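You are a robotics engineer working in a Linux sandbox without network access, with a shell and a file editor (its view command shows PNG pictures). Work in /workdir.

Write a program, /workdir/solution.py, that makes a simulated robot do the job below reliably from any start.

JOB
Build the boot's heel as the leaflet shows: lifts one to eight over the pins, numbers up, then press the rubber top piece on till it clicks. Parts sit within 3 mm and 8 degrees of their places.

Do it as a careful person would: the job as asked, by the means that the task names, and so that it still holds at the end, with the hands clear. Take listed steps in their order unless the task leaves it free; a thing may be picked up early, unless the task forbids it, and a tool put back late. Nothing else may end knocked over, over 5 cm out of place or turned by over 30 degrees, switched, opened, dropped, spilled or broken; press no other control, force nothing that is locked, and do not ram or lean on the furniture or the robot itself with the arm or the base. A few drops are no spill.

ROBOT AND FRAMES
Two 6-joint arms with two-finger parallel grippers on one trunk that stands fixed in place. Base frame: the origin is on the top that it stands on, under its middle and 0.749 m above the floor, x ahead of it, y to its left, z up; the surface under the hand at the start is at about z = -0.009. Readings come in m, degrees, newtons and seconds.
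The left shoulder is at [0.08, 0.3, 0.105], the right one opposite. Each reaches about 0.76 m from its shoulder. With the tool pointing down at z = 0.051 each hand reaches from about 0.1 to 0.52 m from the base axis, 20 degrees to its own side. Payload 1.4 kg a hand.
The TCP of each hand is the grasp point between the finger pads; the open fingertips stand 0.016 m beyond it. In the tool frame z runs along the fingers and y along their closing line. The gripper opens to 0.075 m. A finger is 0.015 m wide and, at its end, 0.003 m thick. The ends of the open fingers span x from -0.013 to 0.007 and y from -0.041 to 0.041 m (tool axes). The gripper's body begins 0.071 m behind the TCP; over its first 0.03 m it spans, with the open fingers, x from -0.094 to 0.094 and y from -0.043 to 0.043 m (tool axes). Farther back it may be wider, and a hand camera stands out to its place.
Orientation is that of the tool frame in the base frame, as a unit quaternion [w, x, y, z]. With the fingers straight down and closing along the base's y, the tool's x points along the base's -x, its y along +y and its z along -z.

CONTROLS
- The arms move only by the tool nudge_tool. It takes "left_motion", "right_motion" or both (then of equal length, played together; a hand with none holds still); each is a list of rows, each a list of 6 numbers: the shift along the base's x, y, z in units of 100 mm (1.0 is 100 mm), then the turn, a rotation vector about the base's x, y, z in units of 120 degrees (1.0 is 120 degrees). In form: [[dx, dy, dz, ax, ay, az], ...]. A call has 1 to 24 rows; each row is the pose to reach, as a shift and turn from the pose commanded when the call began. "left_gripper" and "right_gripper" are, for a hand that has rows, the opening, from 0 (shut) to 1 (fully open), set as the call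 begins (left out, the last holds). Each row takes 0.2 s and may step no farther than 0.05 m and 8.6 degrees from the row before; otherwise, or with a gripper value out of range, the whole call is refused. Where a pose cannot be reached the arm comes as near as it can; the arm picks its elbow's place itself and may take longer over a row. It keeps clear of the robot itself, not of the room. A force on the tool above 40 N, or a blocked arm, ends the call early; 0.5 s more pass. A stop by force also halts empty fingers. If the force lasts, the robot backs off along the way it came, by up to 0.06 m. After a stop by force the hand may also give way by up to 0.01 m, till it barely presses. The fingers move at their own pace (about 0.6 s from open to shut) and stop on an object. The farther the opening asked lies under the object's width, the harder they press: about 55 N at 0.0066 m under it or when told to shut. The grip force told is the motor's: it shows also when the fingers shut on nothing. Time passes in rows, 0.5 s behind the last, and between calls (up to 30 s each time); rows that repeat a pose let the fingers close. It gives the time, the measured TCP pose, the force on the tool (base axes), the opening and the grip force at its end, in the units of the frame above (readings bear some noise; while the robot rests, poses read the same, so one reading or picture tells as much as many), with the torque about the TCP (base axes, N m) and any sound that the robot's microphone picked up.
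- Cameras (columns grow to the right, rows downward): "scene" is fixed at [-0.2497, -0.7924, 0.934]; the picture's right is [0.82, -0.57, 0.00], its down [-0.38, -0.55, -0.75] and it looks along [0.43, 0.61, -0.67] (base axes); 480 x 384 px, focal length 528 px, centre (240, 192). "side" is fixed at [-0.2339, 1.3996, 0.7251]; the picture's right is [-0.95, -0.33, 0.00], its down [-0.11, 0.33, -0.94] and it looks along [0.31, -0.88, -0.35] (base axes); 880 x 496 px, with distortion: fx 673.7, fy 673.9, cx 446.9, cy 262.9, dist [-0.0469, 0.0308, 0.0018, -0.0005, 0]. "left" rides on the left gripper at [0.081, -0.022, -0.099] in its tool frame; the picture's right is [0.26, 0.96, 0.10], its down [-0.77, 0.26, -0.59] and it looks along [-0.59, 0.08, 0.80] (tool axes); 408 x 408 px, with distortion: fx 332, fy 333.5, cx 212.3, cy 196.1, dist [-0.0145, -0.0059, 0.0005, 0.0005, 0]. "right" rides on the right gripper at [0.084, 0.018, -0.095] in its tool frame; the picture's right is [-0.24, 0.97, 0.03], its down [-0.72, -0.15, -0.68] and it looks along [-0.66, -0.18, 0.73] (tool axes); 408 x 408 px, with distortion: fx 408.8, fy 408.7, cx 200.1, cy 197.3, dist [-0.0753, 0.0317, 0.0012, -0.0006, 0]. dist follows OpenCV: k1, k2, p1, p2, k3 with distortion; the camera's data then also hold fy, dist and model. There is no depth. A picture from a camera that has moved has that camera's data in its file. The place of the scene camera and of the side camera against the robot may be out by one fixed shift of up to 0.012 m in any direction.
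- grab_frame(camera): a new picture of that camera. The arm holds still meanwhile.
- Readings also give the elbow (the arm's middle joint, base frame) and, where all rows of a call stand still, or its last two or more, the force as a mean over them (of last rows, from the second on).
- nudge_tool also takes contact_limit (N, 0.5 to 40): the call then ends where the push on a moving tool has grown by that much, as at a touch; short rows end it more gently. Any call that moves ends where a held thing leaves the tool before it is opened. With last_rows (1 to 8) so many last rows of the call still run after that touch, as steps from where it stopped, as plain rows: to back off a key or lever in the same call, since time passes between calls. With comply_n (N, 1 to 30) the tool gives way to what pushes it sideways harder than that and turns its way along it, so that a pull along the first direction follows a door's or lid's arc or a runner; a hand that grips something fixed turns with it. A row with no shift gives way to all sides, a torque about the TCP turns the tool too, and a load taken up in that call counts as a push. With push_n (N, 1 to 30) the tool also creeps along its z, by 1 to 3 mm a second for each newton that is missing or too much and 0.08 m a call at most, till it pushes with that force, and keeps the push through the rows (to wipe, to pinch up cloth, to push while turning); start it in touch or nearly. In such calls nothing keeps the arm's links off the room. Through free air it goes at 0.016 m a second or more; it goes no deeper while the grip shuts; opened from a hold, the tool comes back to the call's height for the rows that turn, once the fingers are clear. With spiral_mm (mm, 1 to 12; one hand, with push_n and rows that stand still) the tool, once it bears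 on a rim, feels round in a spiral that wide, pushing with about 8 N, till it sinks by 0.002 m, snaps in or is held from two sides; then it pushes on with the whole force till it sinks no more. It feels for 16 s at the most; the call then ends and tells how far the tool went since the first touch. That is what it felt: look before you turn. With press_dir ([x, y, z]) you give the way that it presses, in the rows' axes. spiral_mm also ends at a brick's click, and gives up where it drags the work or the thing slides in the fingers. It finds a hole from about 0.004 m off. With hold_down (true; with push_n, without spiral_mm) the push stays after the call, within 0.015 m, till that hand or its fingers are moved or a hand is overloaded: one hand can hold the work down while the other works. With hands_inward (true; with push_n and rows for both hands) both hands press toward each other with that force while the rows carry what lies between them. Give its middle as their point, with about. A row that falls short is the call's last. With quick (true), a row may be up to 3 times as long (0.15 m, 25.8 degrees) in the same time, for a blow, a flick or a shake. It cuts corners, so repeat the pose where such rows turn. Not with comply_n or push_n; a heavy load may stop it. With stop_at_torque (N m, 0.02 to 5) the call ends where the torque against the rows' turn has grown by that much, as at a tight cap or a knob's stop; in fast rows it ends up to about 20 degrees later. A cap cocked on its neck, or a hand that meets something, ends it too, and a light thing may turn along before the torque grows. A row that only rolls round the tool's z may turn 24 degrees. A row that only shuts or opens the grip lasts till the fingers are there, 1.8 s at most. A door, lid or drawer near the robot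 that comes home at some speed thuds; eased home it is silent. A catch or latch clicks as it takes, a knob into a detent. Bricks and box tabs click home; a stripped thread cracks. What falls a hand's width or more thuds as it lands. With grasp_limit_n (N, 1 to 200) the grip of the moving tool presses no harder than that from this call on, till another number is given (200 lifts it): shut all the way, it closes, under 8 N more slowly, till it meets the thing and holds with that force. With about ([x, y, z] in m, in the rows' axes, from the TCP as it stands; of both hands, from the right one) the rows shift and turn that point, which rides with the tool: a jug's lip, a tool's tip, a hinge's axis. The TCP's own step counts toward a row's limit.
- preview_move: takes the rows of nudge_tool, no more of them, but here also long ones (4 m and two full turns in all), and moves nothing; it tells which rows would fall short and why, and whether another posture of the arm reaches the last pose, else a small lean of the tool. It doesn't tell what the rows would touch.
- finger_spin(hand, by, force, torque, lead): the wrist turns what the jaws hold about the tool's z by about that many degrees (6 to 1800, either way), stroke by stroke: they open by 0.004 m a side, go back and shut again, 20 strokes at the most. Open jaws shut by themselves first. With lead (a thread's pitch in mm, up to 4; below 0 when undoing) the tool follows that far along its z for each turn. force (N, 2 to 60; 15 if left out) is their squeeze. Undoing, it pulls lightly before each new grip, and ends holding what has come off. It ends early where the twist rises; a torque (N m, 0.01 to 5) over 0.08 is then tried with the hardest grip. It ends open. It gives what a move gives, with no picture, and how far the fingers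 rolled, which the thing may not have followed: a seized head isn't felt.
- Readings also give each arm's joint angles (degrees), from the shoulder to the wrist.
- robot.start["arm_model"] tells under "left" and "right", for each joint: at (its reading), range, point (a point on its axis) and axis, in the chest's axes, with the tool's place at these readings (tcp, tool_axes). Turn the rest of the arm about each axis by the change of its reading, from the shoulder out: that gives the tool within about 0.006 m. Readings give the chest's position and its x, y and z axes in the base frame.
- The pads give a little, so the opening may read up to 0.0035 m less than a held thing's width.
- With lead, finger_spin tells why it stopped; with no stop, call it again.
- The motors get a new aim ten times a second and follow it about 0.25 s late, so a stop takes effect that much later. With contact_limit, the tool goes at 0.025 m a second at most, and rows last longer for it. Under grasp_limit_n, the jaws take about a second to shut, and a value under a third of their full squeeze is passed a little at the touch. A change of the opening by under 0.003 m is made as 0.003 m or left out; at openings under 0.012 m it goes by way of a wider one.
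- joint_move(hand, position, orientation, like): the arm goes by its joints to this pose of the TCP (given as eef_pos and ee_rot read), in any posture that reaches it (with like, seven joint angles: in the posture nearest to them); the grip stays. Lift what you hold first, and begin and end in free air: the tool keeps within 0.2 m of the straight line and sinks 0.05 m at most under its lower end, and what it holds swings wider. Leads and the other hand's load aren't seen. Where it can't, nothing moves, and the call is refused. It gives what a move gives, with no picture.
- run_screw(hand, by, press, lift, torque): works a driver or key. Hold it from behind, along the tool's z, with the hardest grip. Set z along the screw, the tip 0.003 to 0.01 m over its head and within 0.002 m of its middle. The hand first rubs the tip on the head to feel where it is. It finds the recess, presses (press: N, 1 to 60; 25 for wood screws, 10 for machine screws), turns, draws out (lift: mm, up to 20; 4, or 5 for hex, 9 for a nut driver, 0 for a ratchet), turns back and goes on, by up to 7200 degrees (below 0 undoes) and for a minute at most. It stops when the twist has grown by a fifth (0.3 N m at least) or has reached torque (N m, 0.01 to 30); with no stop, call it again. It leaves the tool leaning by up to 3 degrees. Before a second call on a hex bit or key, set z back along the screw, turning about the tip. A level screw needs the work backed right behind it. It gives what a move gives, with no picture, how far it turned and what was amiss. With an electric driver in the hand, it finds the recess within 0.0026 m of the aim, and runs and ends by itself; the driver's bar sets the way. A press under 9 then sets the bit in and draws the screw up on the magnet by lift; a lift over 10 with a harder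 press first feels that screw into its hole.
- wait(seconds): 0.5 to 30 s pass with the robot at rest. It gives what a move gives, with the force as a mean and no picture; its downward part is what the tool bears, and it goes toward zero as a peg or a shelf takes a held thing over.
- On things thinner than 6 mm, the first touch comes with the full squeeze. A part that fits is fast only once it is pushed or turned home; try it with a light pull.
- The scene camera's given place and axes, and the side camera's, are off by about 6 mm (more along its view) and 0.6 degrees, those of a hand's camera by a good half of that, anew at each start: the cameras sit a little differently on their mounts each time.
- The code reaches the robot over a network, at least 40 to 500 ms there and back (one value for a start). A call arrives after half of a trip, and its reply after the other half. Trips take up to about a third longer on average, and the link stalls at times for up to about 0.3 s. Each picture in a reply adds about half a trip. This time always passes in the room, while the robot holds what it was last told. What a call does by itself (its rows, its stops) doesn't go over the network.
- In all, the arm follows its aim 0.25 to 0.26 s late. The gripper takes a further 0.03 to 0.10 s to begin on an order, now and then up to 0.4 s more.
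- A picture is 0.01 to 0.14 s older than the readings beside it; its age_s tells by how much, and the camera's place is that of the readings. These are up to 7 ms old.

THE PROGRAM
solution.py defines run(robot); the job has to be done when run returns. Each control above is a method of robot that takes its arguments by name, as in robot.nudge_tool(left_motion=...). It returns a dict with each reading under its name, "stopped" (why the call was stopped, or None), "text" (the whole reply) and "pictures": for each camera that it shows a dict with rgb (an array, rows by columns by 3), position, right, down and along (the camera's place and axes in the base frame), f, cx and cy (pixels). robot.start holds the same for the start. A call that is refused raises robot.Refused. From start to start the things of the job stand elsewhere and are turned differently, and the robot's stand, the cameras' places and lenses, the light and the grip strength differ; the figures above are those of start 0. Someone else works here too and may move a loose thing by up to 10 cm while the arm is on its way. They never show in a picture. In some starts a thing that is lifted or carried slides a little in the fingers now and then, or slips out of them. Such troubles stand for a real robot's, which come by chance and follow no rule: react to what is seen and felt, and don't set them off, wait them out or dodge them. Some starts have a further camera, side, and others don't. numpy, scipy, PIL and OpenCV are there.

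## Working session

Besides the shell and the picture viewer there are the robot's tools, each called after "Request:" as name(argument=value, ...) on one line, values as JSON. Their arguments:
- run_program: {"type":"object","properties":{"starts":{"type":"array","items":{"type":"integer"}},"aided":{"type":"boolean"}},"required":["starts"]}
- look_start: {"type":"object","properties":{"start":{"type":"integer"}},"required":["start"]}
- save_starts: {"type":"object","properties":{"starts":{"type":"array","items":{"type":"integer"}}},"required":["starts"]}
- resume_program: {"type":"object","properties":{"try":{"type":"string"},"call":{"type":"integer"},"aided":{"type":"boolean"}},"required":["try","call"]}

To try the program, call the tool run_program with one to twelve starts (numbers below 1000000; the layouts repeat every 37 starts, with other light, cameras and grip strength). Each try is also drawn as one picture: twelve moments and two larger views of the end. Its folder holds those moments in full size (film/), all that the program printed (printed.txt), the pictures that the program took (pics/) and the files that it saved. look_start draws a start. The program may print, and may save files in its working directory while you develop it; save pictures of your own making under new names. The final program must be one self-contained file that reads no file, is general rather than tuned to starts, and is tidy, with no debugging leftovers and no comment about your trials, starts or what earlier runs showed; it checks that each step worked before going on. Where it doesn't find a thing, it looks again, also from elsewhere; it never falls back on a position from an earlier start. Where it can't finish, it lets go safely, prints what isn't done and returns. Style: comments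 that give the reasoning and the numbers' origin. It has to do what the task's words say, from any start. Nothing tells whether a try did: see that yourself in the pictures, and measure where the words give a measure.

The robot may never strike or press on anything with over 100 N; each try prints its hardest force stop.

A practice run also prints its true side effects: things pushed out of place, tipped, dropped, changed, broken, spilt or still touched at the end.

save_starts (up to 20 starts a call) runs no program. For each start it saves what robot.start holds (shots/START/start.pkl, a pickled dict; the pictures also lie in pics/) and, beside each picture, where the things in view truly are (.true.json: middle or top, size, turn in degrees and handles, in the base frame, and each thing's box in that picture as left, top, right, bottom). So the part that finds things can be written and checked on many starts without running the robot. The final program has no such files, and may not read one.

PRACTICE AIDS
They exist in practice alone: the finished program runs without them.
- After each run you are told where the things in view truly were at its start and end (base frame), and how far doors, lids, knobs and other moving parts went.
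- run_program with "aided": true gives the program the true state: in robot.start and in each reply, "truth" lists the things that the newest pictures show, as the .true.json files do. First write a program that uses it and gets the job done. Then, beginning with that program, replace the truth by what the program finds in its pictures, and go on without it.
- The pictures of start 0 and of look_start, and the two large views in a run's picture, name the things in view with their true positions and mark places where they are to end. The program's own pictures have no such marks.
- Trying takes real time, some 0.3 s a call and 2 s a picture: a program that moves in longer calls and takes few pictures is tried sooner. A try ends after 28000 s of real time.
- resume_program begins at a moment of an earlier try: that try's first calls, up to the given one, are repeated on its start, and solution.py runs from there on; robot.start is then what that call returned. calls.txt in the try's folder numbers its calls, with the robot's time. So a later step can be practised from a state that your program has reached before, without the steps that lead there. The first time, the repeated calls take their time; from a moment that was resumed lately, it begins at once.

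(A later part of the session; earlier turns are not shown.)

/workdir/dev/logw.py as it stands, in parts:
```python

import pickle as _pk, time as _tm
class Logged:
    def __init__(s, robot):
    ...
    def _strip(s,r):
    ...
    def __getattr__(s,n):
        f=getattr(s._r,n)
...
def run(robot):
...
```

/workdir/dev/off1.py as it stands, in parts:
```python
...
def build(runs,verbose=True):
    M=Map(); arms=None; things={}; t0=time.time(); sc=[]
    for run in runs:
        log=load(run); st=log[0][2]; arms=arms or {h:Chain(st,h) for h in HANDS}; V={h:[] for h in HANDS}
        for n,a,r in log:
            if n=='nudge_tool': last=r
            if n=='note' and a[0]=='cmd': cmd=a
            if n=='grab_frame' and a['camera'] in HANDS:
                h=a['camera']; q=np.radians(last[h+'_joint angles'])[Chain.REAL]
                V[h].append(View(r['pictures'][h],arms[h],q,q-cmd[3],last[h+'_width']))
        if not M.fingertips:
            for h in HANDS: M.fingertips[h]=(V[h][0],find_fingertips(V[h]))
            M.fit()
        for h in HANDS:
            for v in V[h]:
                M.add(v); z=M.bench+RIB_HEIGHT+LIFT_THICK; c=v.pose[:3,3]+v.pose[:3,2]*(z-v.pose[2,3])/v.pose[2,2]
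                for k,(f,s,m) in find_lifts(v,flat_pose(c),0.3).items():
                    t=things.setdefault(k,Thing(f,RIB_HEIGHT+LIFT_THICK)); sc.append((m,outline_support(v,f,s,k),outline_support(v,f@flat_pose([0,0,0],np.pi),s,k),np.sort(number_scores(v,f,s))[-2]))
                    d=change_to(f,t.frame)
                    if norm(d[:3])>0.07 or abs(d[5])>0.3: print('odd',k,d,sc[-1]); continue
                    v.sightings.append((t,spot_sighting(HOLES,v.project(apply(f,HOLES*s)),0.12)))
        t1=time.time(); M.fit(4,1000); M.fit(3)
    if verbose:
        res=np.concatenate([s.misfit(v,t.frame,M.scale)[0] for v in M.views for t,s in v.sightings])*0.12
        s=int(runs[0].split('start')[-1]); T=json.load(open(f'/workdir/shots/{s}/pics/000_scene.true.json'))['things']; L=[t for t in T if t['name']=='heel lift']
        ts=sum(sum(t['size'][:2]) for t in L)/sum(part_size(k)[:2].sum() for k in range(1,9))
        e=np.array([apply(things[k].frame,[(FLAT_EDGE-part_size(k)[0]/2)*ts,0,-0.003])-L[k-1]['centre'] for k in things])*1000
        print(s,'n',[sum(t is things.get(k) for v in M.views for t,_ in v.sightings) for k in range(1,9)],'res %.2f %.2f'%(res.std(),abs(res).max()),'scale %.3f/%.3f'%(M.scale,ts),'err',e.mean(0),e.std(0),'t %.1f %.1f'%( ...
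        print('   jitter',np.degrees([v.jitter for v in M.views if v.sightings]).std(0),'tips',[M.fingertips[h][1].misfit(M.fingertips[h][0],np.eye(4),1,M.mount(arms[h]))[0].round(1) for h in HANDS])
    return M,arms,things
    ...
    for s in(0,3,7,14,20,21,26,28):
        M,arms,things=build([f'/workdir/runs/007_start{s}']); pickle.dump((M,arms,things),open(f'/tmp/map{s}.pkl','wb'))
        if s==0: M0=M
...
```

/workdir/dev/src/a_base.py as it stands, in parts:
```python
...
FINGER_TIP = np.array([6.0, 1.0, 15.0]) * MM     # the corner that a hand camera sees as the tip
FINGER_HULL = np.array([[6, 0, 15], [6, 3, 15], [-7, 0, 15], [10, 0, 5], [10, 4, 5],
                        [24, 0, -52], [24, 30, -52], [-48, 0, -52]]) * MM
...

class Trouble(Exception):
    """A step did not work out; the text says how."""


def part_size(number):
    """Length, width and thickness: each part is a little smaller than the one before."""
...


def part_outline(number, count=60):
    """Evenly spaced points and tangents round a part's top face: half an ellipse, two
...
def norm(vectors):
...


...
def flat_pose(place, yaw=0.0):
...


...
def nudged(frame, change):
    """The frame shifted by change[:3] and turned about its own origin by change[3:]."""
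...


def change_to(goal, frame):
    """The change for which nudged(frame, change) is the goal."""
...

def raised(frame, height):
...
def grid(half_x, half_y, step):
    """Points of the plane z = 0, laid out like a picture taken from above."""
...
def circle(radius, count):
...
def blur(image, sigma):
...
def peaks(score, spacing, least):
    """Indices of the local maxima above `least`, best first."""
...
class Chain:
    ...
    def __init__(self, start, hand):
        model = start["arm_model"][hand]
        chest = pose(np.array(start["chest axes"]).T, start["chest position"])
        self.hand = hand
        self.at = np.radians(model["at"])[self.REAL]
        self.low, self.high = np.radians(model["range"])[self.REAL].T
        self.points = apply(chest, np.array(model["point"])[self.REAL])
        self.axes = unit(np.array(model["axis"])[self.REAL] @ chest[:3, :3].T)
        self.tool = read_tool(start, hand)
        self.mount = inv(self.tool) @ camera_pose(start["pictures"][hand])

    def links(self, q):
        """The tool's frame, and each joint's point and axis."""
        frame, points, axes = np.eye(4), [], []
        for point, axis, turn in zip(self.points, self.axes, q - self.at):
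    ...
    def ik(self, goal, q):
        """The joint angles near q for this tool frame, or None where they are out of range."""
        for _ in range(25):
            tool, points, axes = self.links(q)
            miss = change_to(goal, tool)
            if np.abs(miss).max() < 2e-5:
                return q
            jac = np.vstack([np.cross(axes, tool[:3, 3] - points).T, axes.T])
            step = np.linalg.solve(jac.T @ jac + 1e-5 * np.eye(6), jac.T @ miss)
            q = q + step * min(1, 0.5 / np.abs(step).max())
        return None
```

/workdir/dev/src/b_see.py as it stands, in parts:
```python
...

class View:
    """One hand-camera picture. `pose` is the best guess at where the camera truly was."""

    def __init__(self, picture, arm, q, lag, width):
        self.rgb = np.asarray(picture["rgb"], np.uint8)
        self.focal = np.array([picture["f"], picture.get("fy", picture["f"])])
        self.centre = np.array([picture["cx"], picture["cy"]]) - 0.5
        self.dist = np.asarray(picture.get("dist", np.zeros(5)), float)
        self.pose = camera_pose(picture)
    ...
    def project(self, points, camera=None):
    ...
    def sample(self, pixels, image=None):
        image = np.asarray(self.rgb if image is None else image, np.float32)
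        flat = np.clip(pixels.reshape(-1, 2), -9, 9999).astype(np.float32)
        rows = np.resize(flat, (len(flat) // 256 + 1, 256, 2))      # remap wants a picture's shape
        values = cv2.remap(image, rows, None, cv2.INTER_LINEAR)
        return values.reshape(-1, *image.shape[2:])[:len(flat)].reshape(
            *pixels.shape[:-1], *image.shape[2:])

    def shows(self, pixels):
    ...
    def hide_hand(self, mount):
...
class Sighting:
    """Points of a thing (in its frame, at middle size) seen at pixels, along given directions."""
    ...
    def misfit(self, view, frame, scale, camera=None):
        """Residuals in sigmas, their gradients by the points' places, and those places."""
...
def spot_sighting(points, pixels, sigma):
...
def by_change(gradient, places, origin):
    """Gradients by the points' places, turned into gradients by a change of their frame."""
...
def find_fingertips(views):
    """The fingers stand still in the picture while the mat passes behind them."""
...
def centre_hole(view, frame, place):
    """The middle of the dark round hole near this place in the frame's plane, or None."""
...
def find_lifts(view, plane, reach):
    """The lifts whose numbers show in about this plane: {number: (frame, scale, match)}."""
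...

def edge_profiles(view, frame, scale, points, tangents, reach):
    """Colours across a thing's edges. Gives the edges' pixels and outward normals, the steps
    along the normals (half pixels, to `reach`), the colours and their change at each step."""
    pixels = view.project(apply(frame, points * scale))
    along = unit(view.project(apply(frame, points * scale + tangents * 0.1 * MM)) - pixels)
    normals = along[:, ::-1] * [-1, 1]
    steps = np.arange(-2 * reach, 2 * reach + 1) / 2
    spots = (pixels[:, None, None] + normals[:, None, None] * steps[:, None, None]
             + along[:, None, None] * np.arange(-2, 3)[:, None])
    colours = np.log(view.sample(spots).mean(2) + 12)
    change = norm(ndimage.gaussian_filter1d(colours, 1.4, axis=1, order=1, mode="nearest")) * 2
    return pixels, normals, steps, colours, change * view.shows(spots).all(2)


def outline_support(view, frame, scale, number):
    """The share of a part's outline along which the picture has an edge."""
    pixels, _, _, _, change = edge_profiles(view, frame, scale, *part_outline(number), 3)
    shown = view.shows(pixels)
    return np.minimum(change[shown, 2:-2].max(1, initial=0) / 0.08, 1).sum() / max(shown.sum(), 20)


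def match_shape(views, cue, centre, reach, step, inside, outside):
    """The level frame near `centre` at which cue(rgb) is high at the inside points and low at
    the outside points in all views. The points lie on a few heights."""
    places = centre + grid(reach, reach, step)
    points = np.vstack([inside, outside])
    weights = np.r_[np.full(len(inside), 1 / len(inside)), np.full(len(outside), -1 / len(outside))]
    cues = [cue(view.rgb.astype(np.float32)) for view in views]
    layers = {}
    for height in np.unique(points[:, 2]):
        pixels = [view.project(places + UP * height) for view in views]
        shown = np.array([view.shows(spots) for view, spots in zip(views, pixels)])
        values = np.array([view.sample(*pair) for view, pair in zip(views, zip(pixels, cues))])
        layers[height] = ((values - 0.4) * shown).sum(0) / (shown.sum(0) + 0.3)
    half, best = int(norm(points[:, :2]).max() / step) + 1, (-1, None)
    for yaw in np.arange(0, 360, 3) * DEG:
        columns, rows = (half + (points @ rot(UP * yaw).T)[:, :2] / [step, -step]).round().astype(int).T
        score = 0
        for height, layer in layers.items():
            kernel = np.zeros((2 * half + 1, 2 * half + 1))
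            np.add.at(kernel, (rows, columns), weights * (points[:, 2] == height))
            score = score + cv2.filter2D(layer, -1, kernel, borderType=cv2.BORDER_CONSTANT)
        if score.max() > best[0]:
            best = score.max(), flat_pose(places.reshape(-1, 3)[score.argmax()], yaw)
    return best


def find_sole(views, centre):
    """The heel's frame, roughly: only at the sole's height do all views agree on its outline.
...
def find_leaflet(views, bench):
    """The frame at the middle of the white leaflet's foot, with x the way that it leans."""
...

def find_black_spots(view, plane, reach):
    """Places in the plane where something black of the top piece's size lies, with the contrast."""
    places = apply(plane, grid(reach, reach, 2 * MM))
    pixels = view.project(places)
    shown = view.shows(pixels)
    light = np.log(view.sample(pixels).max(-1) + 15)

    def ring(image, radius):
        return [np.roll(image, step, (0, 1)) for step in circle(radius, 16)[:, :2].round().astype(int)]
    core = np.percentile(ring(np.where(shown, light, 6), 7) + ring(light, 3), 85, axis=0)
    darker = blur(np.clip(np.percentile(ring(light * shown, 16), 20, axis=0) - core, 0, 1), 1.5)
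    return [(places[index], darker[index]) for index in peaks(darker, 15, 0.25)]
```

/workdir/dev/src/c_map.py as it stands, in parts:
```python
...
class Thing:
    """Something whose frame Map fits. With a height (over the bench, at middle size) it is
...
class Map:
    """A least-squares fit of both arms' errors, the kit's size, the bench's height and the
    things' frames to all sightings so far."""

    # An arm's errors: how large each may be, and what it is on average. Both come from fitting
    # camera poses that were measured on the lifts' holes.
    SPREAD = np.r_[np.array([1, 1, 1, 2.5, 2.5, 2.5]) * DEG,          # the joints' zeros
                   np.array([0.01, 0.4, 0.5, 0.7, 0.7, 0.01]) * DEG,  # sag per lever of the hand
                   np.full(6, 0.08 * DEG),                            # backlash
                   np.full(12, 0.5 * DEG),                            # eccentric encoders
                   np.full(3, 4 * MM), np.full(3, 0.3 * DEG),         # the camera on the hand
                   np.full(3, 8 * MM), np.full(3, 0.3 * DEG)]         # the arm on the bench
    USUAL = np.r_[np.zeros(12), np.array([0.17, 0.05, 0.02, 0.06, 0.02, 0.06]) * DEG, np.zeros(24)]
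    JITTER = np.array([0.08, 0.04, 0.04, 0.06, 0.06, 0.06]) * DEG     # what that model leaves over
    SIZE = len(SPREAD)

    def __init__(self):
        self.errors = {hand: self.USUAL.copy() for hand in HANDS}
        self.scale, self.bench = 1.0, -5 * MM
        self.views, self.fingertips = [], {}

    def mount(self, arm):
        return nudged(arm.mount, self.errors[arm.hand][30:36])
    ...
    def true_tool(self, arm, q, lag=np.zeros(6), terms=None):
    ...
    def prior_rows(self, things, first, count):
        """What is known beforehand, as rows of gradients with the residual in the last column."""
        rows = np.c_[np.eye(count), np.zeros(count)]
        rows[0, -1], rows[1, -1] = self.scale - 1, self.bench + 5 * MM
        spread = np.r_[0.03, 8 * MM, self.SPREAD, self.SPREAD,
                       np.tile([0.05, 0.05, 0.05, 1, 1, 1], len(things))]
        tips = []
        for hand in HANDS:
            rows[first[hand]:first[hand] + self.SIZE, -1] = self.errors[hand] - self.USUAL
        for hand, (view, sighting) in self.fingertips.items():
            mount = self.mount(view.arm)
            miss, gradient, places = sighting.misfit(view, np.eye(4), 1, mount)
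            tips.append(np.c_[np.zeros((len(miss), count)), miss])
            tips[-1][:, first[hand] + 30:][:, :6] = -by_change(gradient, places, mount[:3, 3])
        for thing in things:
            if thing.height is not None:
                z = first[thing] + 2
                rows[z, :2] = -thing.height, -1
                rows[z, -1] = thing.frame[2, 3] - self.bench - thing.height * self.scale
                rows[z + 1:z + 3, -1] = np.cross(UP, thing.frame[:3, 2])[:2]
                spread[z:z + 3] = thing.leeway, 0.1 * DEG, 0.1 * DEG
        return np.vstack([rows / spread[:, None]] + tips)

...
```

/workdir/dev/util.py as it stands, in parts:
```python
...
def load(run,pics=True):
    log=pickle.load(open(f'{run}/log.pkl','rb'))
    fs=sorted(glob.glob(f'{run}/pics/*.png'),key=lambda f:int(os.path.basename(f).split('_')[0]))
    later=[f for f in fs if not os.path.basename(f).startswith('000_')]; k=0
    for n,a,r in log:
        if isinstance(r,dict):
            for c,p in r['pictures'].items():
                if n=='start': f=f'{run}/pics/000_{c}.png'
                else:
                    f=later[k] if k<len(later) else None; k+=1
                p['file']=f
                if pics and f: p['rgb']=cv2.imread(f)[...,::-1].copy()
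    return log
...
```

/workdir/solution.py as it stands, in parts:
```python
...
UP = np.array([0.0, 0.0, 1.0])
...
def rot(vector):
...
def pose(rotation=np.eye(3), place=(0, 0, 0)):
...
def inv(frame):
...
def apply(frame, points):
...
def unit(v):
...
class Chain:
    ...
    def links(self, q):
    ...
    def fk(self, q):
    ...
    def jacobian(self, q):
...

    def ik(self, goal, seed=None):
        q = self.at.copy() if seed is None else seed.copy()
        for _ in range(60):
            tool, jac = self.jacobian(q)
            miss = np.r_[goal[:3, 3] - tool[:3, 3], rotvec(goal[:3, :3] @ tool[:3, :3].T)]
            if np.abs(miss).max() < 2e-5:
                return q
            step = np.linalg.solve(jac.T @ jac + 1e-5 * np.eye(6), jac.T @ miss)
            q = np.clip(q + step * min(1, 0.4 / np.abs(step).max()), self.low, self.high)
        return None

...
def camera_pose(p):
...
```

View /tmp/o.png

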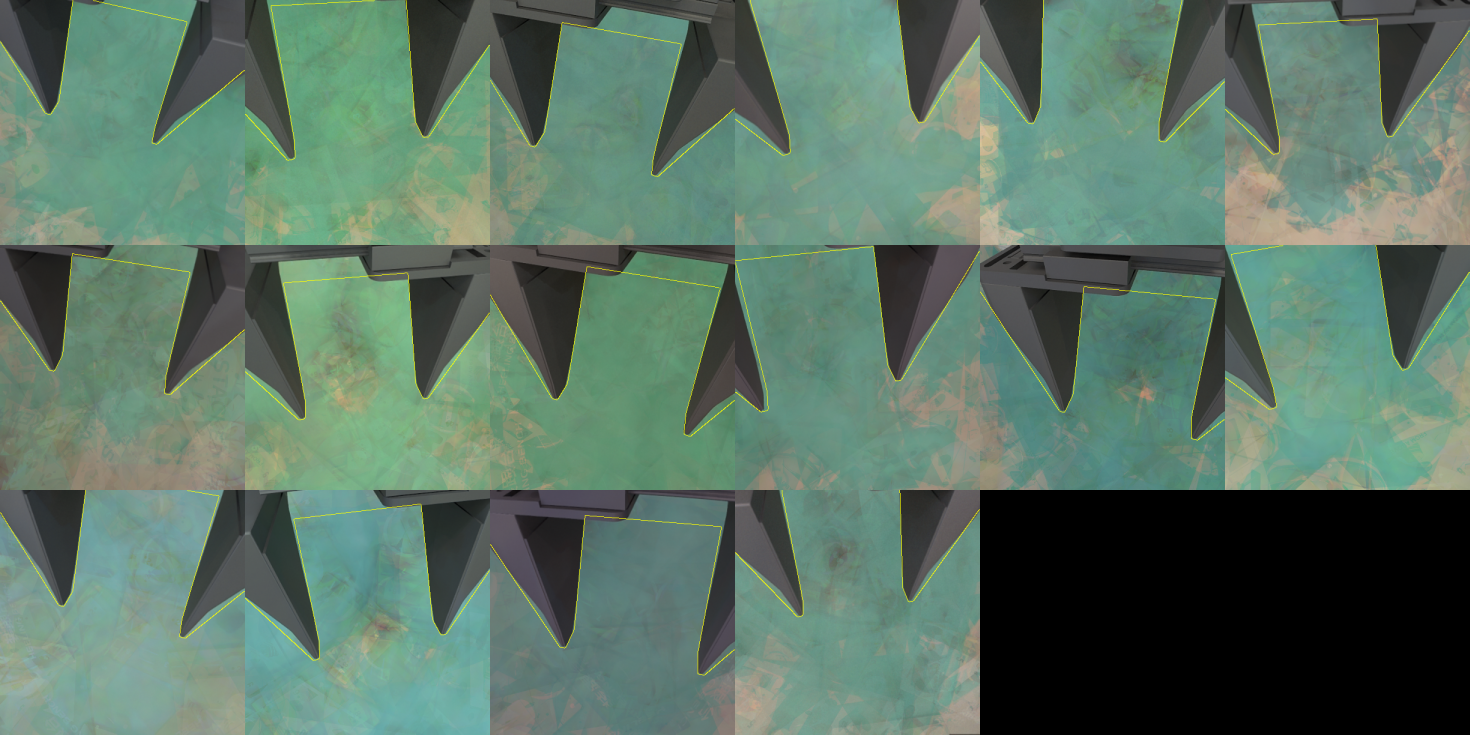

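```bash
cd /workdir/dev && export OMP_NUM_THREADS=1 && cat > ed.py <<'E'
def sub(name,old,new,end=None):
    """replace old (or from old up to, not including, end)"""
    p=f'/workdir/dev/src/{name}.py'; s=open(p).read()
    assert s.count(old)==1,(s.count(old),old)
    i=s.index(old); j=i+len(old) if end is None else (len(s) if end=='' else s.index(end,i+1))
    open(p,'w').write(s[:i]+new+s[j:])
E
cat > mk.sh <<'E'
#!/bin/bash
# mk.sh [experiment.py]: development build with logging
cd /workdir/dev
{ cat src/[a-z]_*.py | sed 's/^def run(robot)/def main(robot)/'; cat hooks.py; [ -n "$1" ] && cat "$1"; cat logw.py; } > ../solution.py
python3 -m py_compile ../solution.py
E
chmod +x mk.sh; python3 - <<'E'
from ed import sub
sub('a_base','FINGER_HULL = ','''FINGER_HULL = np.array([[6, 0, 15], [6, 3, 15], [-7, 0, 15], [23, 0, -52], [14, 12, -52],
                        [-54, 0, -52], [5, 28, -74]]) * MM
GRIPPER_FRONT = np.array([[x, y, z] for x, z in ((-60, -83), (-10, -59), (-40, -160))
                          for y in (-90, 0, 90)]) * MM
''','\n\nclass Trouble')
sub('a_base','''        self.mount = inv(self.tool) @ camera_pose(start["pictures"][hand])
''','''        self.mount = inv(self.tool) @ camera_pose(start["pictures"][hand])
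        self.seeds = np.radians([[swing, 25, 75, 75, 90, roll] for swing in range(-120, 151, 30)
                                 for roll in (-80, 0, 80)])
        self.seed_tools = np.array([self.fk(q) for q in self.seeds])
''')
sub('a_base','    def ik(self','''    def ik(self, goal, q=None):
        """The joint angles for this tool frame, near q if given; None where there are none."""
        if q is None:
            q = self.seeds[(((self.seed_tools - goal) * [1, 1, 1, 20]) ** 2).sum((1, 2)).argmin()]
''','        for _ in range(25)')
sub('b_see','def edge_profiles','''def edge_profiles(view, frame, scale, points, tangents, reach):
    """Looks across a thing's edges. Gives their pixels and normals, the steps along the normals
    (half pixels, out to `reach`) and the colour's change per pixel, against the brightness."""
    pixels = view.project(apply(frame, points * scale))
    along = unit(view.project(apply(frame, points * scale + tangents * 0.1 * MM)) - pixels)
    normals = along[:, ::-1] * [-1, 1]
    steps = np.arange(-2 * reach, 2 * reach + 1) / 2
    spots = (pixels[:, None, None] + normals[:, None, None] * steps[:, None, None]
             + along[:, None, None] * np.arange(-2, 3)[:, None])
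    colours = view.sample(spots).mean(2)
    change = norm(ndimage.gaussian_filter1d(colours, 1.4, axis=1, order=1, mode="nearest")) * 2
    change /= norm(colours).mean(1, keepdims=True) + 50
    return pixels, normals, steps, change * view.shows(spots).all(2)


def crests(profiles, steps, weights):
    """The step at which each profile has its best crest, and the crest's height."""
    before, middle, after = profiles[:, :-2], profiles[:, 1:-1], profiles[:, 2:]
    height = middle * (middle >= np.maximum(before, after)) * (np.minimum(before, after) > 0)
    shift = 0.25 * (after - before) / np.maximum(2 * middle - before - after, 1e-9)
    best = np.arange(len(profiles)), (height * weights[..., 1:-1]).argmax(1)
    return (steps[1:-1] + shift)[best], height[best]


def edge_sighting(view, frame, scale, points, tangents, reach, sigma):
    pixels, normals, steps, change = edge_profiles(view, frame, scale, points, tangents, reach)
    offset, height = crests(change, steps, 1 / (1 + (steps / reach) ** 2))
    clear = height > 0.015
    return Sighting(points[clear], (pixels + normals * offset[:, None])[clear], normals[clear], sigma)


def silhouette(view, frame, scale, number):
    """Points and tangents of the top face's far edge and the bottom face's near edge."""
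    points, tangents = part_outline(number)
    toward = apply(inv(frame), view.pose[:3, 3]) - points * scale
    points[(np.cross(tangents, UP) * toward).sum(1) > 0, 2] -= part_size(number)[2]
    shown = view.shows(view.project(apply(frame, points * scale)))
    return points[shown], tangents[shown]


def outline_support(view, frame, scale, number):
    """The share of a part's silhouette that lies on the strongest edge near it."""
    points, tangents = silhouette(view, frame, scale, number)
    sighting = edge_sighting(view, frame, scale, points, tangents, 5, 1.5)
    return np.exp(-sighting.misfit(view, frame, scale)[0] ** 2 / 2).sum() / max(len(points), 25)


def part_sighting(view, frame, scale, number, reach=3):
    """A part's silhouette and holes. The holes count most: their places are known best."""
    sighting = edge_sighting(view, frame, scale, *silhouette(view, frame, scale, number), reach, 1.2)
    for hole in HOLES if number != TOP else []:
        place = centre_hole(view, frame, apply(frame, hole * scale))
        if place is not None:
            sighting += spot_sighting([hole], [view.project(place)], HOLE_SIGMA)
    return sighting


def fit_part(view, frame, scale, number, spread, axes=np.eye(3)):
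    """The frame at which a part matches one picture. `spread` tells how far the given frame
    may be off, along and about the axes."""
    guess, stiffness = frame, np.kron(np.eye(2), axes.T) / np.array(spread)[:, None]
    for reach in (12, 8, 5, 3):
        sighting = part_sighting(view, frame, scale, number, reach)
        for _ in range(3):
            miss, gradient, places = sighting.misfit(view, frame, scale)
            weight = (1 + (4 * miss * sighting.sigma / reach) ** 2) ** -0.5
            rows = np.vstack([by_change(gradient, places, frame[:3, 3]) * weight[:, None], stiffness])
            misses = np.r_[miss * weight, stiffness @ change_to(frame, guess)]
            frame = nudged(frame, -np.linalg.lstsq(rows, misses, rcond=None)[0])
    return frame


''','def match_shape')
sub('b_see','''        rows = np.resize(flat, (len(flat) // 256 + 1, 256, 2))      # remap wants a picture's shape
''','''        rows = np.resize(flat, (len(flat) // 256 + 1, 256, 2))    # remap wants a picture's shape
''')
sub('b_see','class View:','''HOLE_SIGMA = 0.15                         # pixels; how well the middle of a hole is found


class View:''')
sub('b_see','def find_black_spots','''def find_top_piece(view, plane, reach, scale):
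    """The frame of the black part if it lies in about this plane, else None."""
    places = apply(plane, grid(reach, reach, 2 * MM))
    pixels = view.project(places - UP * TOP_THICK / 2)
    shown, rgb = view.shows(pixels), view.sample(pixels)
    light, colour = np.log(rgb.max(-1) + 15), np.ptp(rgb, axis=-1) / (rgb.max(-1) + 15)

    def ring(image, radius):
        return [np.roll(image, step, (0, 1)) for step in circle(radius, 16)[:, :2].round().astype(int)]
    core = np.sort(ring(np.where(shown, light, 6), 7) + ring(light, 3), axis=0)[-5]
    darker = np.clip(np.sort(ring(light * shown, 16), axis=0)[5] - core, 0, 1)
    # Rubber is grey and lies on something coloured, unlike brown lifts or the leaflet's drawings.
    darker *= np.mean(ring(colour, 16), 0) > np.mean(ring(colour, 5), 0) + 0.08
    best = 0.7, None
    for index in peaks(blur(darker, 1.5), 15, 0.2)[:3]:
        for yaw in np.arange(0, 360, 45) * DEG:
            frame = fit_part(view, flat_pose(places[index], yaw), scale, TOP,
                             [5 * MM, 5 * MM, 3 * MM, DEG, DEG, 30 * DEG])
            support = outline_support(view, frame, scale, TOP)
            if support > best[0]:
                best = support, frame
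    return best[1]


''','')
sub('c_map','    SPREAD = np.r_','''    SPREAD = np.r_[np.array([1, 1, 1, 2.5, 2.5, 2.5]) * DEG,          # the joints' zeros
                   np.array([0.01, 0.3, 0.4, 0.5, 0.5, 0.01]) * DEG,  # sag per lever of the hand
                   np.full(6, 0.08 * DEG),                            # backlash
                   np.full(12, 0.5 * DEG),                            # eccentric encoders
                   np.full(3, 4 * MM), np.full(3, 0.3 * DEG),         # the camera on the hand
                   np.full(3, 8 * MM), np.full(3, 0.7 * DEG)]         # the arm on the bench
    USUAL = np.r_[np.zeros(6), np.array([0, 0.4, 0.5, 0.55, 0.6, 0]) * DEG,
                  np.array([0.17, 0.05, 0.02, 0.06, 0.02, 0.06]) * DEG, np.zeros(24)]
''','    JITTER')
sub('c_map','''                spread[z:z + 3] = thing.leeway, 0.1 * DEG, 0.1 * DEG
''','''                # The leeway widens where the pictures keep saying that it lies otherwise.
                spread[z:z + 3] = np.hypot([thing.leeway, 0.1 * DEG, 0.1 * DEG], rows[z:z + 3, -1] / 3)
''')
E
cat > src/d_arm.py <<'E'
# ---------------------------------------------------------------------------------- the arms

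class Stopped(Trouble):
    """The robot ended a move early."""


class Arm(Chain):
    """Moves one arm to true poses. `q` holds the commanded joint angles."""

    # How far each joint rests behind its command, from slow ramps in free air.
    FRICTION = np.array([0.3, 1.0, 0.5, 0.65, 0.55, 0.45]) * DEG
    # Balls (x, y, z, radius) that cover the fingers' roots and the gripper's body.
    BALLS = np.array([[-12, -42, -40, 24], [-12, 42, -40, 24], [-50, -30, -95, 34],
                      [-50, 30, -95, 34], [-44, 0, -125, 48]]) * MM

    def __init__(self, robot, hand, world):
        super().__init__(robot.start, hand)
        self.robot, self.world = robot, world
        self.q, self.reply = self.at, robot.start

    def read(self, name):
        return np.asarray(self.reply[f"{self.hand}_{name}"], float)

    def joints(self):
        return np.radians(self.read("joint angles"))[self.REAL]

    def where(self):
        """The tool's true frame now."""
        q = self.joints()
        tool = self.world.true_tool(self, q, q - self.q)
        return pose(tool[:3, :3], tool[:3, 3] + self.read("eef_pos") - self.fk(q)[:3, 3])

    def aim(self, goal, q=None):
        """The joint angles that put the tool truly at this frame, or None if out of range."""
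        q = self.ik(goal) if q is None else q
        for _ in range(2):
            if q is not None:
                q = self.ik(self.fk(q) @ inv(self.world.true_tool(self, q)) @ goal, q)
        return q if q is not None and self.slack(q) > 0 else None

    def slack(self, q):
        return min((q - self.low).min(), (self.high - q).min())

    def balls(self, q):
        """Centres and radii of balls that cover the hand, its camera, the wrist and the forearm."""
        tool, joints = self.world.true_tool(self, q), self.links(q)[1]
        centres = np.vstack([apply(tool, self.BALLS[:, :3]), apply(tool @ self.mount, -0.012 * UP),
                             np.linspace(joints[2], joints[3], 4), joints[4]])
        return centres, np.r_[self.BALLS[:, 3], 0.03, np.full(5, 0.045)]

    def send(self, path, opening=None, **options):
        """Run through these joint angles, one row of nudge_tool each."""
        if opening is not None:
            options[self.hand + "_gripper"] = float(np.clip(opening / OPEN, 0, 1))
        for first in range(0, len(path), 24):
            piece = path[first:first + 24]
            rows = np.array([change_to(self.fk(q), self.fk(self.q)) for q in piece])
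            options[self.hand + "_motion"] = (rows / np.repeat([0.1, 120 * DEG], 3)).tolist()
            self.reply, self.q = self.robot.nudge_tool(**options), piece[-1]
            if self.reply["stopped"]:
                self.q = self.joints()
                raise Stopped(self.reply["stopped"])

    def route(self, *stops):
        """Joint angles from here through the stops, in steps short enough for one row each."""
        path = [self.q]
        for stop in stops:
            speeds = [self.jacobian(q) @ (stop - path[-1]) for q in np.linspace(path[-1], stop, 9)]
            count = int(max(max(norm(v[:3]) / 0.042, norm(v[3:]) / (7.5 * DEG)) for v in speeds))
            path += list(np.linspace(path[-1], stop, count + 2)[1:])
        return path[1:] + path[-1:]

    def stroke(self, q, height, step):
        """Joint angles that take the tool straight up or down from q, as far as it reaches."""
        tool, path = self.world.true_tool(self, q), [q]
        for level in np.linspace(0, height, int(abs(height) / step) + 2)[1:]:
            ahead = self.aim(raised(tool, level), path[-1])
            path.append(path[-1] if ahead is None else ahead)
        return path[1:]

    def rise(self, height, step=8 * MM, **options):
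        self.send(self.stroke(self.q, height, step), **options)

    def grip(self, opening):
        self.send([self.q] * 5, opening)

    def land(self, goal, within=0.5 * MM):
        """Come down to a true tool frame. The joints stick, so small corrections do nothing or
        jump; instead the same run-in, in which every joint moves, is repeated with the last
        miss added to it. A stroke on down from here keeps its line."""
        end = self.aim(goal, self.q)
        if end is None:
            raise Trouble("a pose is out of reach")
        travel = end - self.stroke(end, 15 * MM, 15 * MM)[-1]
        way = np.where(abs(travel) > 0.1 * DEG, np.sign(travel), np.sign(end - self.seeds[13]))
        run_in = way * np.maximum(abs(travel), 2 * self.FRICTION + 0.6 * DEG)
        end = end + way * self.FRICTION
        for gain in (1, 0.7, 0.5, 0.5, 0.4, 0.4):
            path = [end - run_in * share for share in (1, 1, 0.75, 0.5, 0.3, 0.12, 0, 0)]
            self.send(self.route(path[0])[:-1] + path)
            miss = change_to(goal, self.where())
            if norm(miss[:2]) < within and abs(miss[2]) < 3 * within:
                break
            end = end + gain * np.linalg.solve(self.jacobian(end), miss)
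            end = np.clip(end, self.low, self.high)

    def look(self):
        picture = self.robot.grab_frame(camera=self.hand)["pictures"][self.hand]
        return View(picture, self, self.joints(), self.joints() - self.q, self.read("width"))


E
cat > src/e_bench.py <<'E'
# ---------------------------------------------------------------------------------- the bench

def high_posture(swing, side=1, reach=0):
    """Joint angles that hold the hand over all on the bench, with its camera looking down."""
    return np.radians([swing, -25 + reach, 92 - reach, 85, 90 - 38 * side, 112 * side])


def tool_axes(heading, lean):
    """The tool pointing down with its camera behind it, then leant so that it points ahead."""
    return rot(UP * heading) @ rot([0, -lean, 0]) @ np.diag([-1.0, 1, -1])


class Bench:
    """Knows where things are, keeps that up to date, and moves the arms among them."""

    PARK = high_posture(-70)

    def __init__(self, robot):
        self.map = Map()
        self.arms = [Arm(robot, hand, self.map) for hand in HANDS]
        self.parts = {}                   # the loose parts, by their numbers
        self.heel = self.leaflet = None
        self.stacked = 0

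    def survey(self):
        """Sweep both cameras over the bench, one arm at a time, and find everything."""
        for arm in self.arms:
            lifted = pose(rot(-0.4 * arm.axes[1]) @ arm.tool[:3, :3], arm.tool[:3, 3] + 0.12 * UP)
            arm.send(arm.route(np.clip(arm.ik(lifted, arm.q), arm.low, arm.high), self.PARK), OPEN)
        views = []
        for arm in self.arms:
            sweep = list(self.sweep(arm))
            self.map.fingertips[arm.hand] = sweep[0], find_fingertips(sweep)
            views += sweep
        self.map.fit()
        for view in views:
            self.map.add(view)
            self.note_lifts(view, 0.12)   # unfitted, the arms disagree by up to 0.08 m
        for tolerance in (1000, 100, 20):
            self.map.fit(2, tolerance)
        self.refit(views)
        if not self.parts:
            raise Trouble("no lift is in sight")
        places = np.array([thing.frame[:3, 3] for thing in self.parts.values()])
        middle = np.r_[(places.min(0) + places.max(0))[:2] / 2, self.map.bench + SEAT_HEIGHT]
        self.heel = Thing(find_sole(views, middle)[1], SEAT_HEIGHT, 5 * MM)
        self.leaflet = find_leaflet(views, self.map.bench)[1]
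        for view in views:
            self.note_top_piece(view)
        self.refit(views)

    def sweep(self, arm, reach=0):
        """Views all round one arm: out with the wrist rolled one way, back with it the other."""
        self.park_other(arm)
        for side, swings in ((1, range(-70, 93, 27)), (-1, range(115, -48, -27))):
            for swing in swings:
                arm.send(arm.route(high_posture(swing, side, reach)))
                yield arm.look()

    def plane_under(self, view, height):
        """A level frame in the middle of the view, and how far the view reaches round it."""
        camera, along = view.pose[:3, 3], view.pose[:3, 2]
        drop = camera[2] - self.map.bench - height * self.map.scale
        ahead = along * [1, 1, 0] * drop / max(-along[2], 0.5)
        return flat_pose(camera + ahead - UP * drop), np.clip(norm(ahead) + 0.7 * drop, 0.1, 0.3)

    def note(self, view, number, frame, height, sighting, gate):
        """Book a sighting. A part that is no longer where it was starts afresh."""
        change = change_to(frame, self.parts[number].frame) if number in self.parts else np.ones(6)
        if norm(change[:3]) > gate or abs(change[5]) > 25 * DEG:
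            self.parts[number] = Thing(frame, height)
        view.sightings.append((self.parts[number], sighting))

    def note_lifts(self, view, gate=15 * MM):
        height = RIB_HEIGHT + LIFT_THICK
        for number, (frame, scale, _) in find_lifts(view, *self.plane_under(view, height)).items():
            if number > self.stacked:
                holes = spot_sighting(HOLES, view.project(apply(frame, HOLES * scale)), HOLE_SIGMA)
                self.note(view, number, frame, height, holes, gate)

    def note_top_piece(self, view):
        frame = find_top_piece(view, *self.plane_under(view, TOP_THICK), self.map.scale)
        if frame is not None:
            sighting = part_sighting(view, frame, self.map.scale, TOP)
            self.note(view, TOP, frame, TOP_THICK, sighting, 20 * MM)

    def refit(self, views):
        """Fit the map. Where one of these views still disagrees on a part, the part has moved."""
        self.map.fit()
        numbers, moved = {thing: number for number, thing in self.parts.items()}, False
        for view in views:
            for index, (thing, sighting) in enumerate(view.sightings):
                miss = sighting.misfit(view, thing.frame, self.map.scale)[0]
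                if thing in numbers and np.mean(abs(miss)) > 3:
                    self.parts[numbers[thing]], moved = Thing(thing.frame, thing.height), True
                    view.sightings[index] = self.parts[numbers[thing]], sighting
        if moved:
            self.map.fit(4)

    def boxes(self):
        """What the arms must keep off: (frame, lowest corner, highest corner), corners in mm."""
        ground, heel = flat_pose(UP * self.map.bench), self.heel.frame
        yield ground, (-999, -999, -99), (999, 999, 0)
        yield ground, (-60, -55, 0), (50, 55, 70)                 # the foot of the camera's pole
        yield ground, (-200, -25, 0), (20, 25, 500)
        for arm in self.arms:
            yield flat_pose(arm.points[0] * [1, 1, 0]), (-50, -50, 0), (60, 50, 150)
        yield heel, (-40, -34, -140), (25, 34, 55)                # the heel with its pins
        yield heel, (25, -36, -60), (195, 62, 22)                 # the foot
        yield heel, (-55, -42, -140), (150, 42, -120)             # the stand's plate
        yield self.leaflet @ pose(rot([0, LEAFLET_LEAN, 0])), (0, -225, 0), (10, 225, 325)
        for number, thing in self.parts.items():
            if number != TOP:
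                yield thing.frame, (-33, -27, -22), (23, 27, 0)

    def room(self, centres, radii):
        """The least gap between these balls and anything on the bench."""
        gaps = []
        for frame, low, high in self.boxes():
            local = apply(inv(frame), centres)
            out = np.maximum(np.array(low) * MM - local, local - np.array(high) * MM)
            gaps.append(norm(np.maximum(out, 0)) + np.minimum(out.max(-1), 0) - radii)
        return np.min(gaps)

    def travel(self, arm, goal, opening=None):
        """Go to these joint angles, by way of higher postures where the direct way is tight."""
        def higher(q, share):
            return q + share * (np.radians([0, -15, 80, 85, 90, 0]) - q) * [0, 1, 1, 1, 1, 0]

        def room(q):                      # the ring stands for the fingertips and a held part
            ring = apply(self.map.true_tool(arm, q), circle(35 * MM, 8) + 12 * MM * UP)
            return min(self.room(*arm.balls(q)), self.room(ring, 8 * MM))
        wanted, best = min(25 * MM, room(arm.q) - 2 * MM, room(goal) - 2 * MM), (-1, None)
        for out, back in sorted(itertools.product((0, 0.3, 0.6, 1), repeat=2), key=sum):
            path = arm.route(higher(arm.q, out), higher(goal, back), goal)
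            least = min(room(q) for q in path)
            if least > best[0]:
                best = least, path
            if least >= wanted:
                break
        arm.send(best[1], opening)

    def park_other(self, arm):
        for other in self.arms:
            if other is not arm and other.q is not self.PARK:
                if self.heel is None:
                    other.send(other.route(self.PARK))
                else:
                    self.travel(other, self.PARK)
                other.q = self.PARK

    def viewpoints(self, arm, point, distance):
        """Joint angles from which the camera sees a point just past the fingertips, one for
        each side that the arm can look from."""
        camera = self.map.mount(arm)[:3, 3]
        target = camera + distance * unit(30 * MM * UP - camera)
        outward = point - arm.points[0]
        for roll in np.array([-90, -45, 0, 45, 90]) * DEG:
            for lean in np.array([0, 10, 20, 30, 40]) * DEG:
                axes = tool_axes(np.arctan2(outward[1], outward[0]) + roll, lean)
                q = arm.aim(pose(axes, point - axes @ target))
                if q is not None and arm.slack(q) > 2 * DEG and self.room(*arm.balls(q)) > 15 * MM:
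                    yield q
                    break


E
python3 - <<'E'
from ed import sub
sub('a_base','# The hand in its tool frame','OPEN = 75 * MM\n# The hand in its tool frame')
E
cat > hooks.py <<'E'

import pickle as _pk
np.set_printoptions(precision=1,suppress=True,linewidth=200)
def _dump(b,name='state.pkl'):
    import copy
    arms={a.hand:{k:v for k,v in vars(a).items() if k not in('robot','world','reply')} for a in b.arms}
    things=list(dict.fromkeys([t for v in _views for t,_ in v.sightings]+list(b.parts.values())+([b.heel] if b.heel else [])))
    views=[{**{k:x for k,x in vars(v).items() if k not in('arm','sightings','rgb','free')},'hand':v.arm.hand,'inmap':any(v is w for w in b.map.views),'sightings':[(things.index(t),vars(s)) for t,s in v.sightings]} for v in _views]
    _pk.dump(dict(arms=arms,things=[vars(t) for t in things],views=views,parts={k:things.index(t) for k,t in b.parts.items()},heel=things.index(b.heel) if b.heel else None,leaflet=b.leaflet,stacked=b.stacked,
      errors=b.map.errors,scale=b.map.scale,bench=b.map.bench,tips={h:(_views.index(v),vars(s)) for h,(v,s) in b.map.fingertips.items()}),open(name,'wb'))
_views=[]; _look=Arm.look
def _l(self):
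    v=_look(self); v.index=len(_views); _views.append(v); return v
Arm.look=_l
E
cat > x1.py <<'E'
def main(robot):
    import time
    b=Bench(robot)
    try:
        t=time.process_time(); b.survey(); print(sorted(b.parts),b.heel.frame[:3,3]/MM,'%.3f'%b.map.scale,'t %.0f'%(time.process_time()-t)); _dump(b,'state0.pkl')
        for arm in b.arms[::-1]:
            b.park_other(arm); n=[0,0]
            for q in b.viewpoints(arm,apply(b.heel.frame,UP*0.03),0.21):
                b.travel(arm,q); b.map.add(arm.look()); n[0]+=1
            if TOP in b.parts:
              for q in list(b.viewpoints(arm,b.parts[TOP].frame[:3,3],0.18))[::2]:
                b.travel(arm,q); b.map.add(arm.look()); n[1]+=1
            print(arm.hand,n)
    finally: _dump(b)
E
cat > st.py <<'E'
import sys,time,json,glob
exec(''.join(open(f).read() for f in sorted(glob.glob('/workdir/dev/src/[a-z]_*.py'))))
from util import *
def mk(cls,d):
    o=cls.__new__(cls); o.__dict__.update(d); return o
def state(run,name='state.pkl'):
    if not run.startswith('/'): run='/workdir/runs/'+run
    S=pickle.load(open(f'{run}/{name}','rb')); b=mk(globals().get('Job',Bench),{}); b.map=M=Map()
    arms={h:mk(Arm,{**d,'world':M}) for h,d in S['arms'].items()}; b.arms=list(arms.values())
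    things=[mk(Thing,d) for d in S['things']]
    fs=sorted([f for f in glob.glob(f'{run}/pics/*.png') if re.search(r'/(?!000_)\d+_(left|right).png',f)],key=lambda f:int(os.path.basename(f).split('_')[0]))
    V=[]
    for i,d in enumerate(S['views']):
        v=mk(View,d); v.arm=arms[d['hand']]; v.sightings=[(things[k],mk(Sighting,s)) for k,s in d['sightings']]
        v.file=fs[i] if i<len(fs) else None; v.rgb=cv2.imread(v.file)[...,::-1].copy() if v.file else np.zeros((408,408,3),np.uint8); v.free=np.ones(v.rgb.shape[:2],np.uint8); V.append(v)
    M.errors,M.scale,M.bench=S['errors'],S['scale'],S['bench']; M.views=[v for v in V if v.inmap]
    M.fingertips={h:(V[i],mk(Sighting,s)) for h,(i,s) in S['tips'].items()}
    for v in V: v.hide_hand(M.mount(v.arm))
    b.parts={k:things[i] for k,i in S['parts'].items()}; b.heel=things[S['heel']] if S['heel'] is not None else None; b.leaflet=S['leaflet']; b.stacked=S['stacked']
    return b,V
def truth(s):
    T=json.load(open(f'/workdir/shots/{s%37}/pics/000_scene.true.json'))['things']
    return [t for t in T if t['name']=='heel lift'],{t['name']:t for t in T}
def crop(v,point,half,zoom,marks=()):
    c=v.project(point); A=np.array([[-zoom,0,zoom*(c[0]+half)],[0,-zoom,zoom*(c[1]+half)]],float)
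    im=cv2.warpAffine(v.rgb,A,(int(2*half*zoom),)*2,flags=cv2.INTER_CUBIC)
    for px,col in marks:
        for p in np.reshape(px,(-1,2)): cv2.circle(im,tuple((np.clip(A@np.r_[p,1],-999,9999)*16).round().astype(int).tolist()),20,col,-1,cv2.LINE_AA,4)
    cv2.putText(im,str(getattr(v,'index','')),(3,14),0,0.5,(255,255,0),1)
    return im
E
./mk.sh x1.py; python3 off1.py 2>&1 | grep -v jitter | head -9
```

```text
odd 8 [ 0.01 -0.07  0.    0.    0.    0.05] (np.float64(0.8871307969093323), np.float64(0.6836845089664391), np.float64(0.6001328115915899), np.float64(0.8520557284355164))
0 n [3, 8, 7, 6, 8, 5, 7, 8] res 0.05 0.17 scale 0.984/0.984 err [-5.58 -3.19  0.32] [0.38 0.42 0.17] t 2.4 0.1 [0.86 0.65] [0.69 0.91]
odd 2 [ 0.02  0.08  0.    0.    0.   -0.  ] (np.float64(0.9121218323707581), np.float64(0.528138628002457), np.float64(0.48623037734196967), np.float64(0.7038303017616272))
3 n [7, 5, 7, 7, 4, 10, 7, 5] res 0.06 0.30 scale 1.015/1.013 err [-5.68 -1.7   1.23] [2.92 0.66 0.08] t 2.4 0.1 [0.9  0.49] [0.69 0.9 ]
odd 1 [ 0.   -0.07 -0.    0.    0.    0.04] (np.float64(0.9706925749778748), np.float64(0.8922949912290162), np.float64(0.5004105070566744), np.float64(0.7149401307106018))
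7 n [8, 12, 8, 4, 4, 9, 3, 5] res 0.08 0.35 scale 1.035/1.029 err [-2.77  0.22  0.74] [1.46 0.85 0.18] t 2.3 0.1 [0.85 0.29] [0.66 0.9 ]
14 n [6, 8, 11, 11, 7, 6, 6, 8] res 0.06 0.19 scale 0.969/0.961 err [11.18  2.33 -3.95] [3.28 0.55 0.07] t 2.5 0.1 [0.89 0.64] [0.72 0.91]
20 n [3, 4, 7, 7, 7, 5, 3, 5] res 0.06 0.21 scale 1.037/1.035 err [2.69 0.91 0.56] [2.2  0.96 0.18] t 2.2 0.1 [0.8  0.53] [0.61 0.91]
21 n [11, 2, 4, 7, 4, 8, 12, 4] res 0.07 0.52 scale 0.999/0.985 err [-4.1   1.15 -0.49] [0.37 2.11 0.11] t 2.5 0.1 [0.92 0.48] [0.66 0.91]
```

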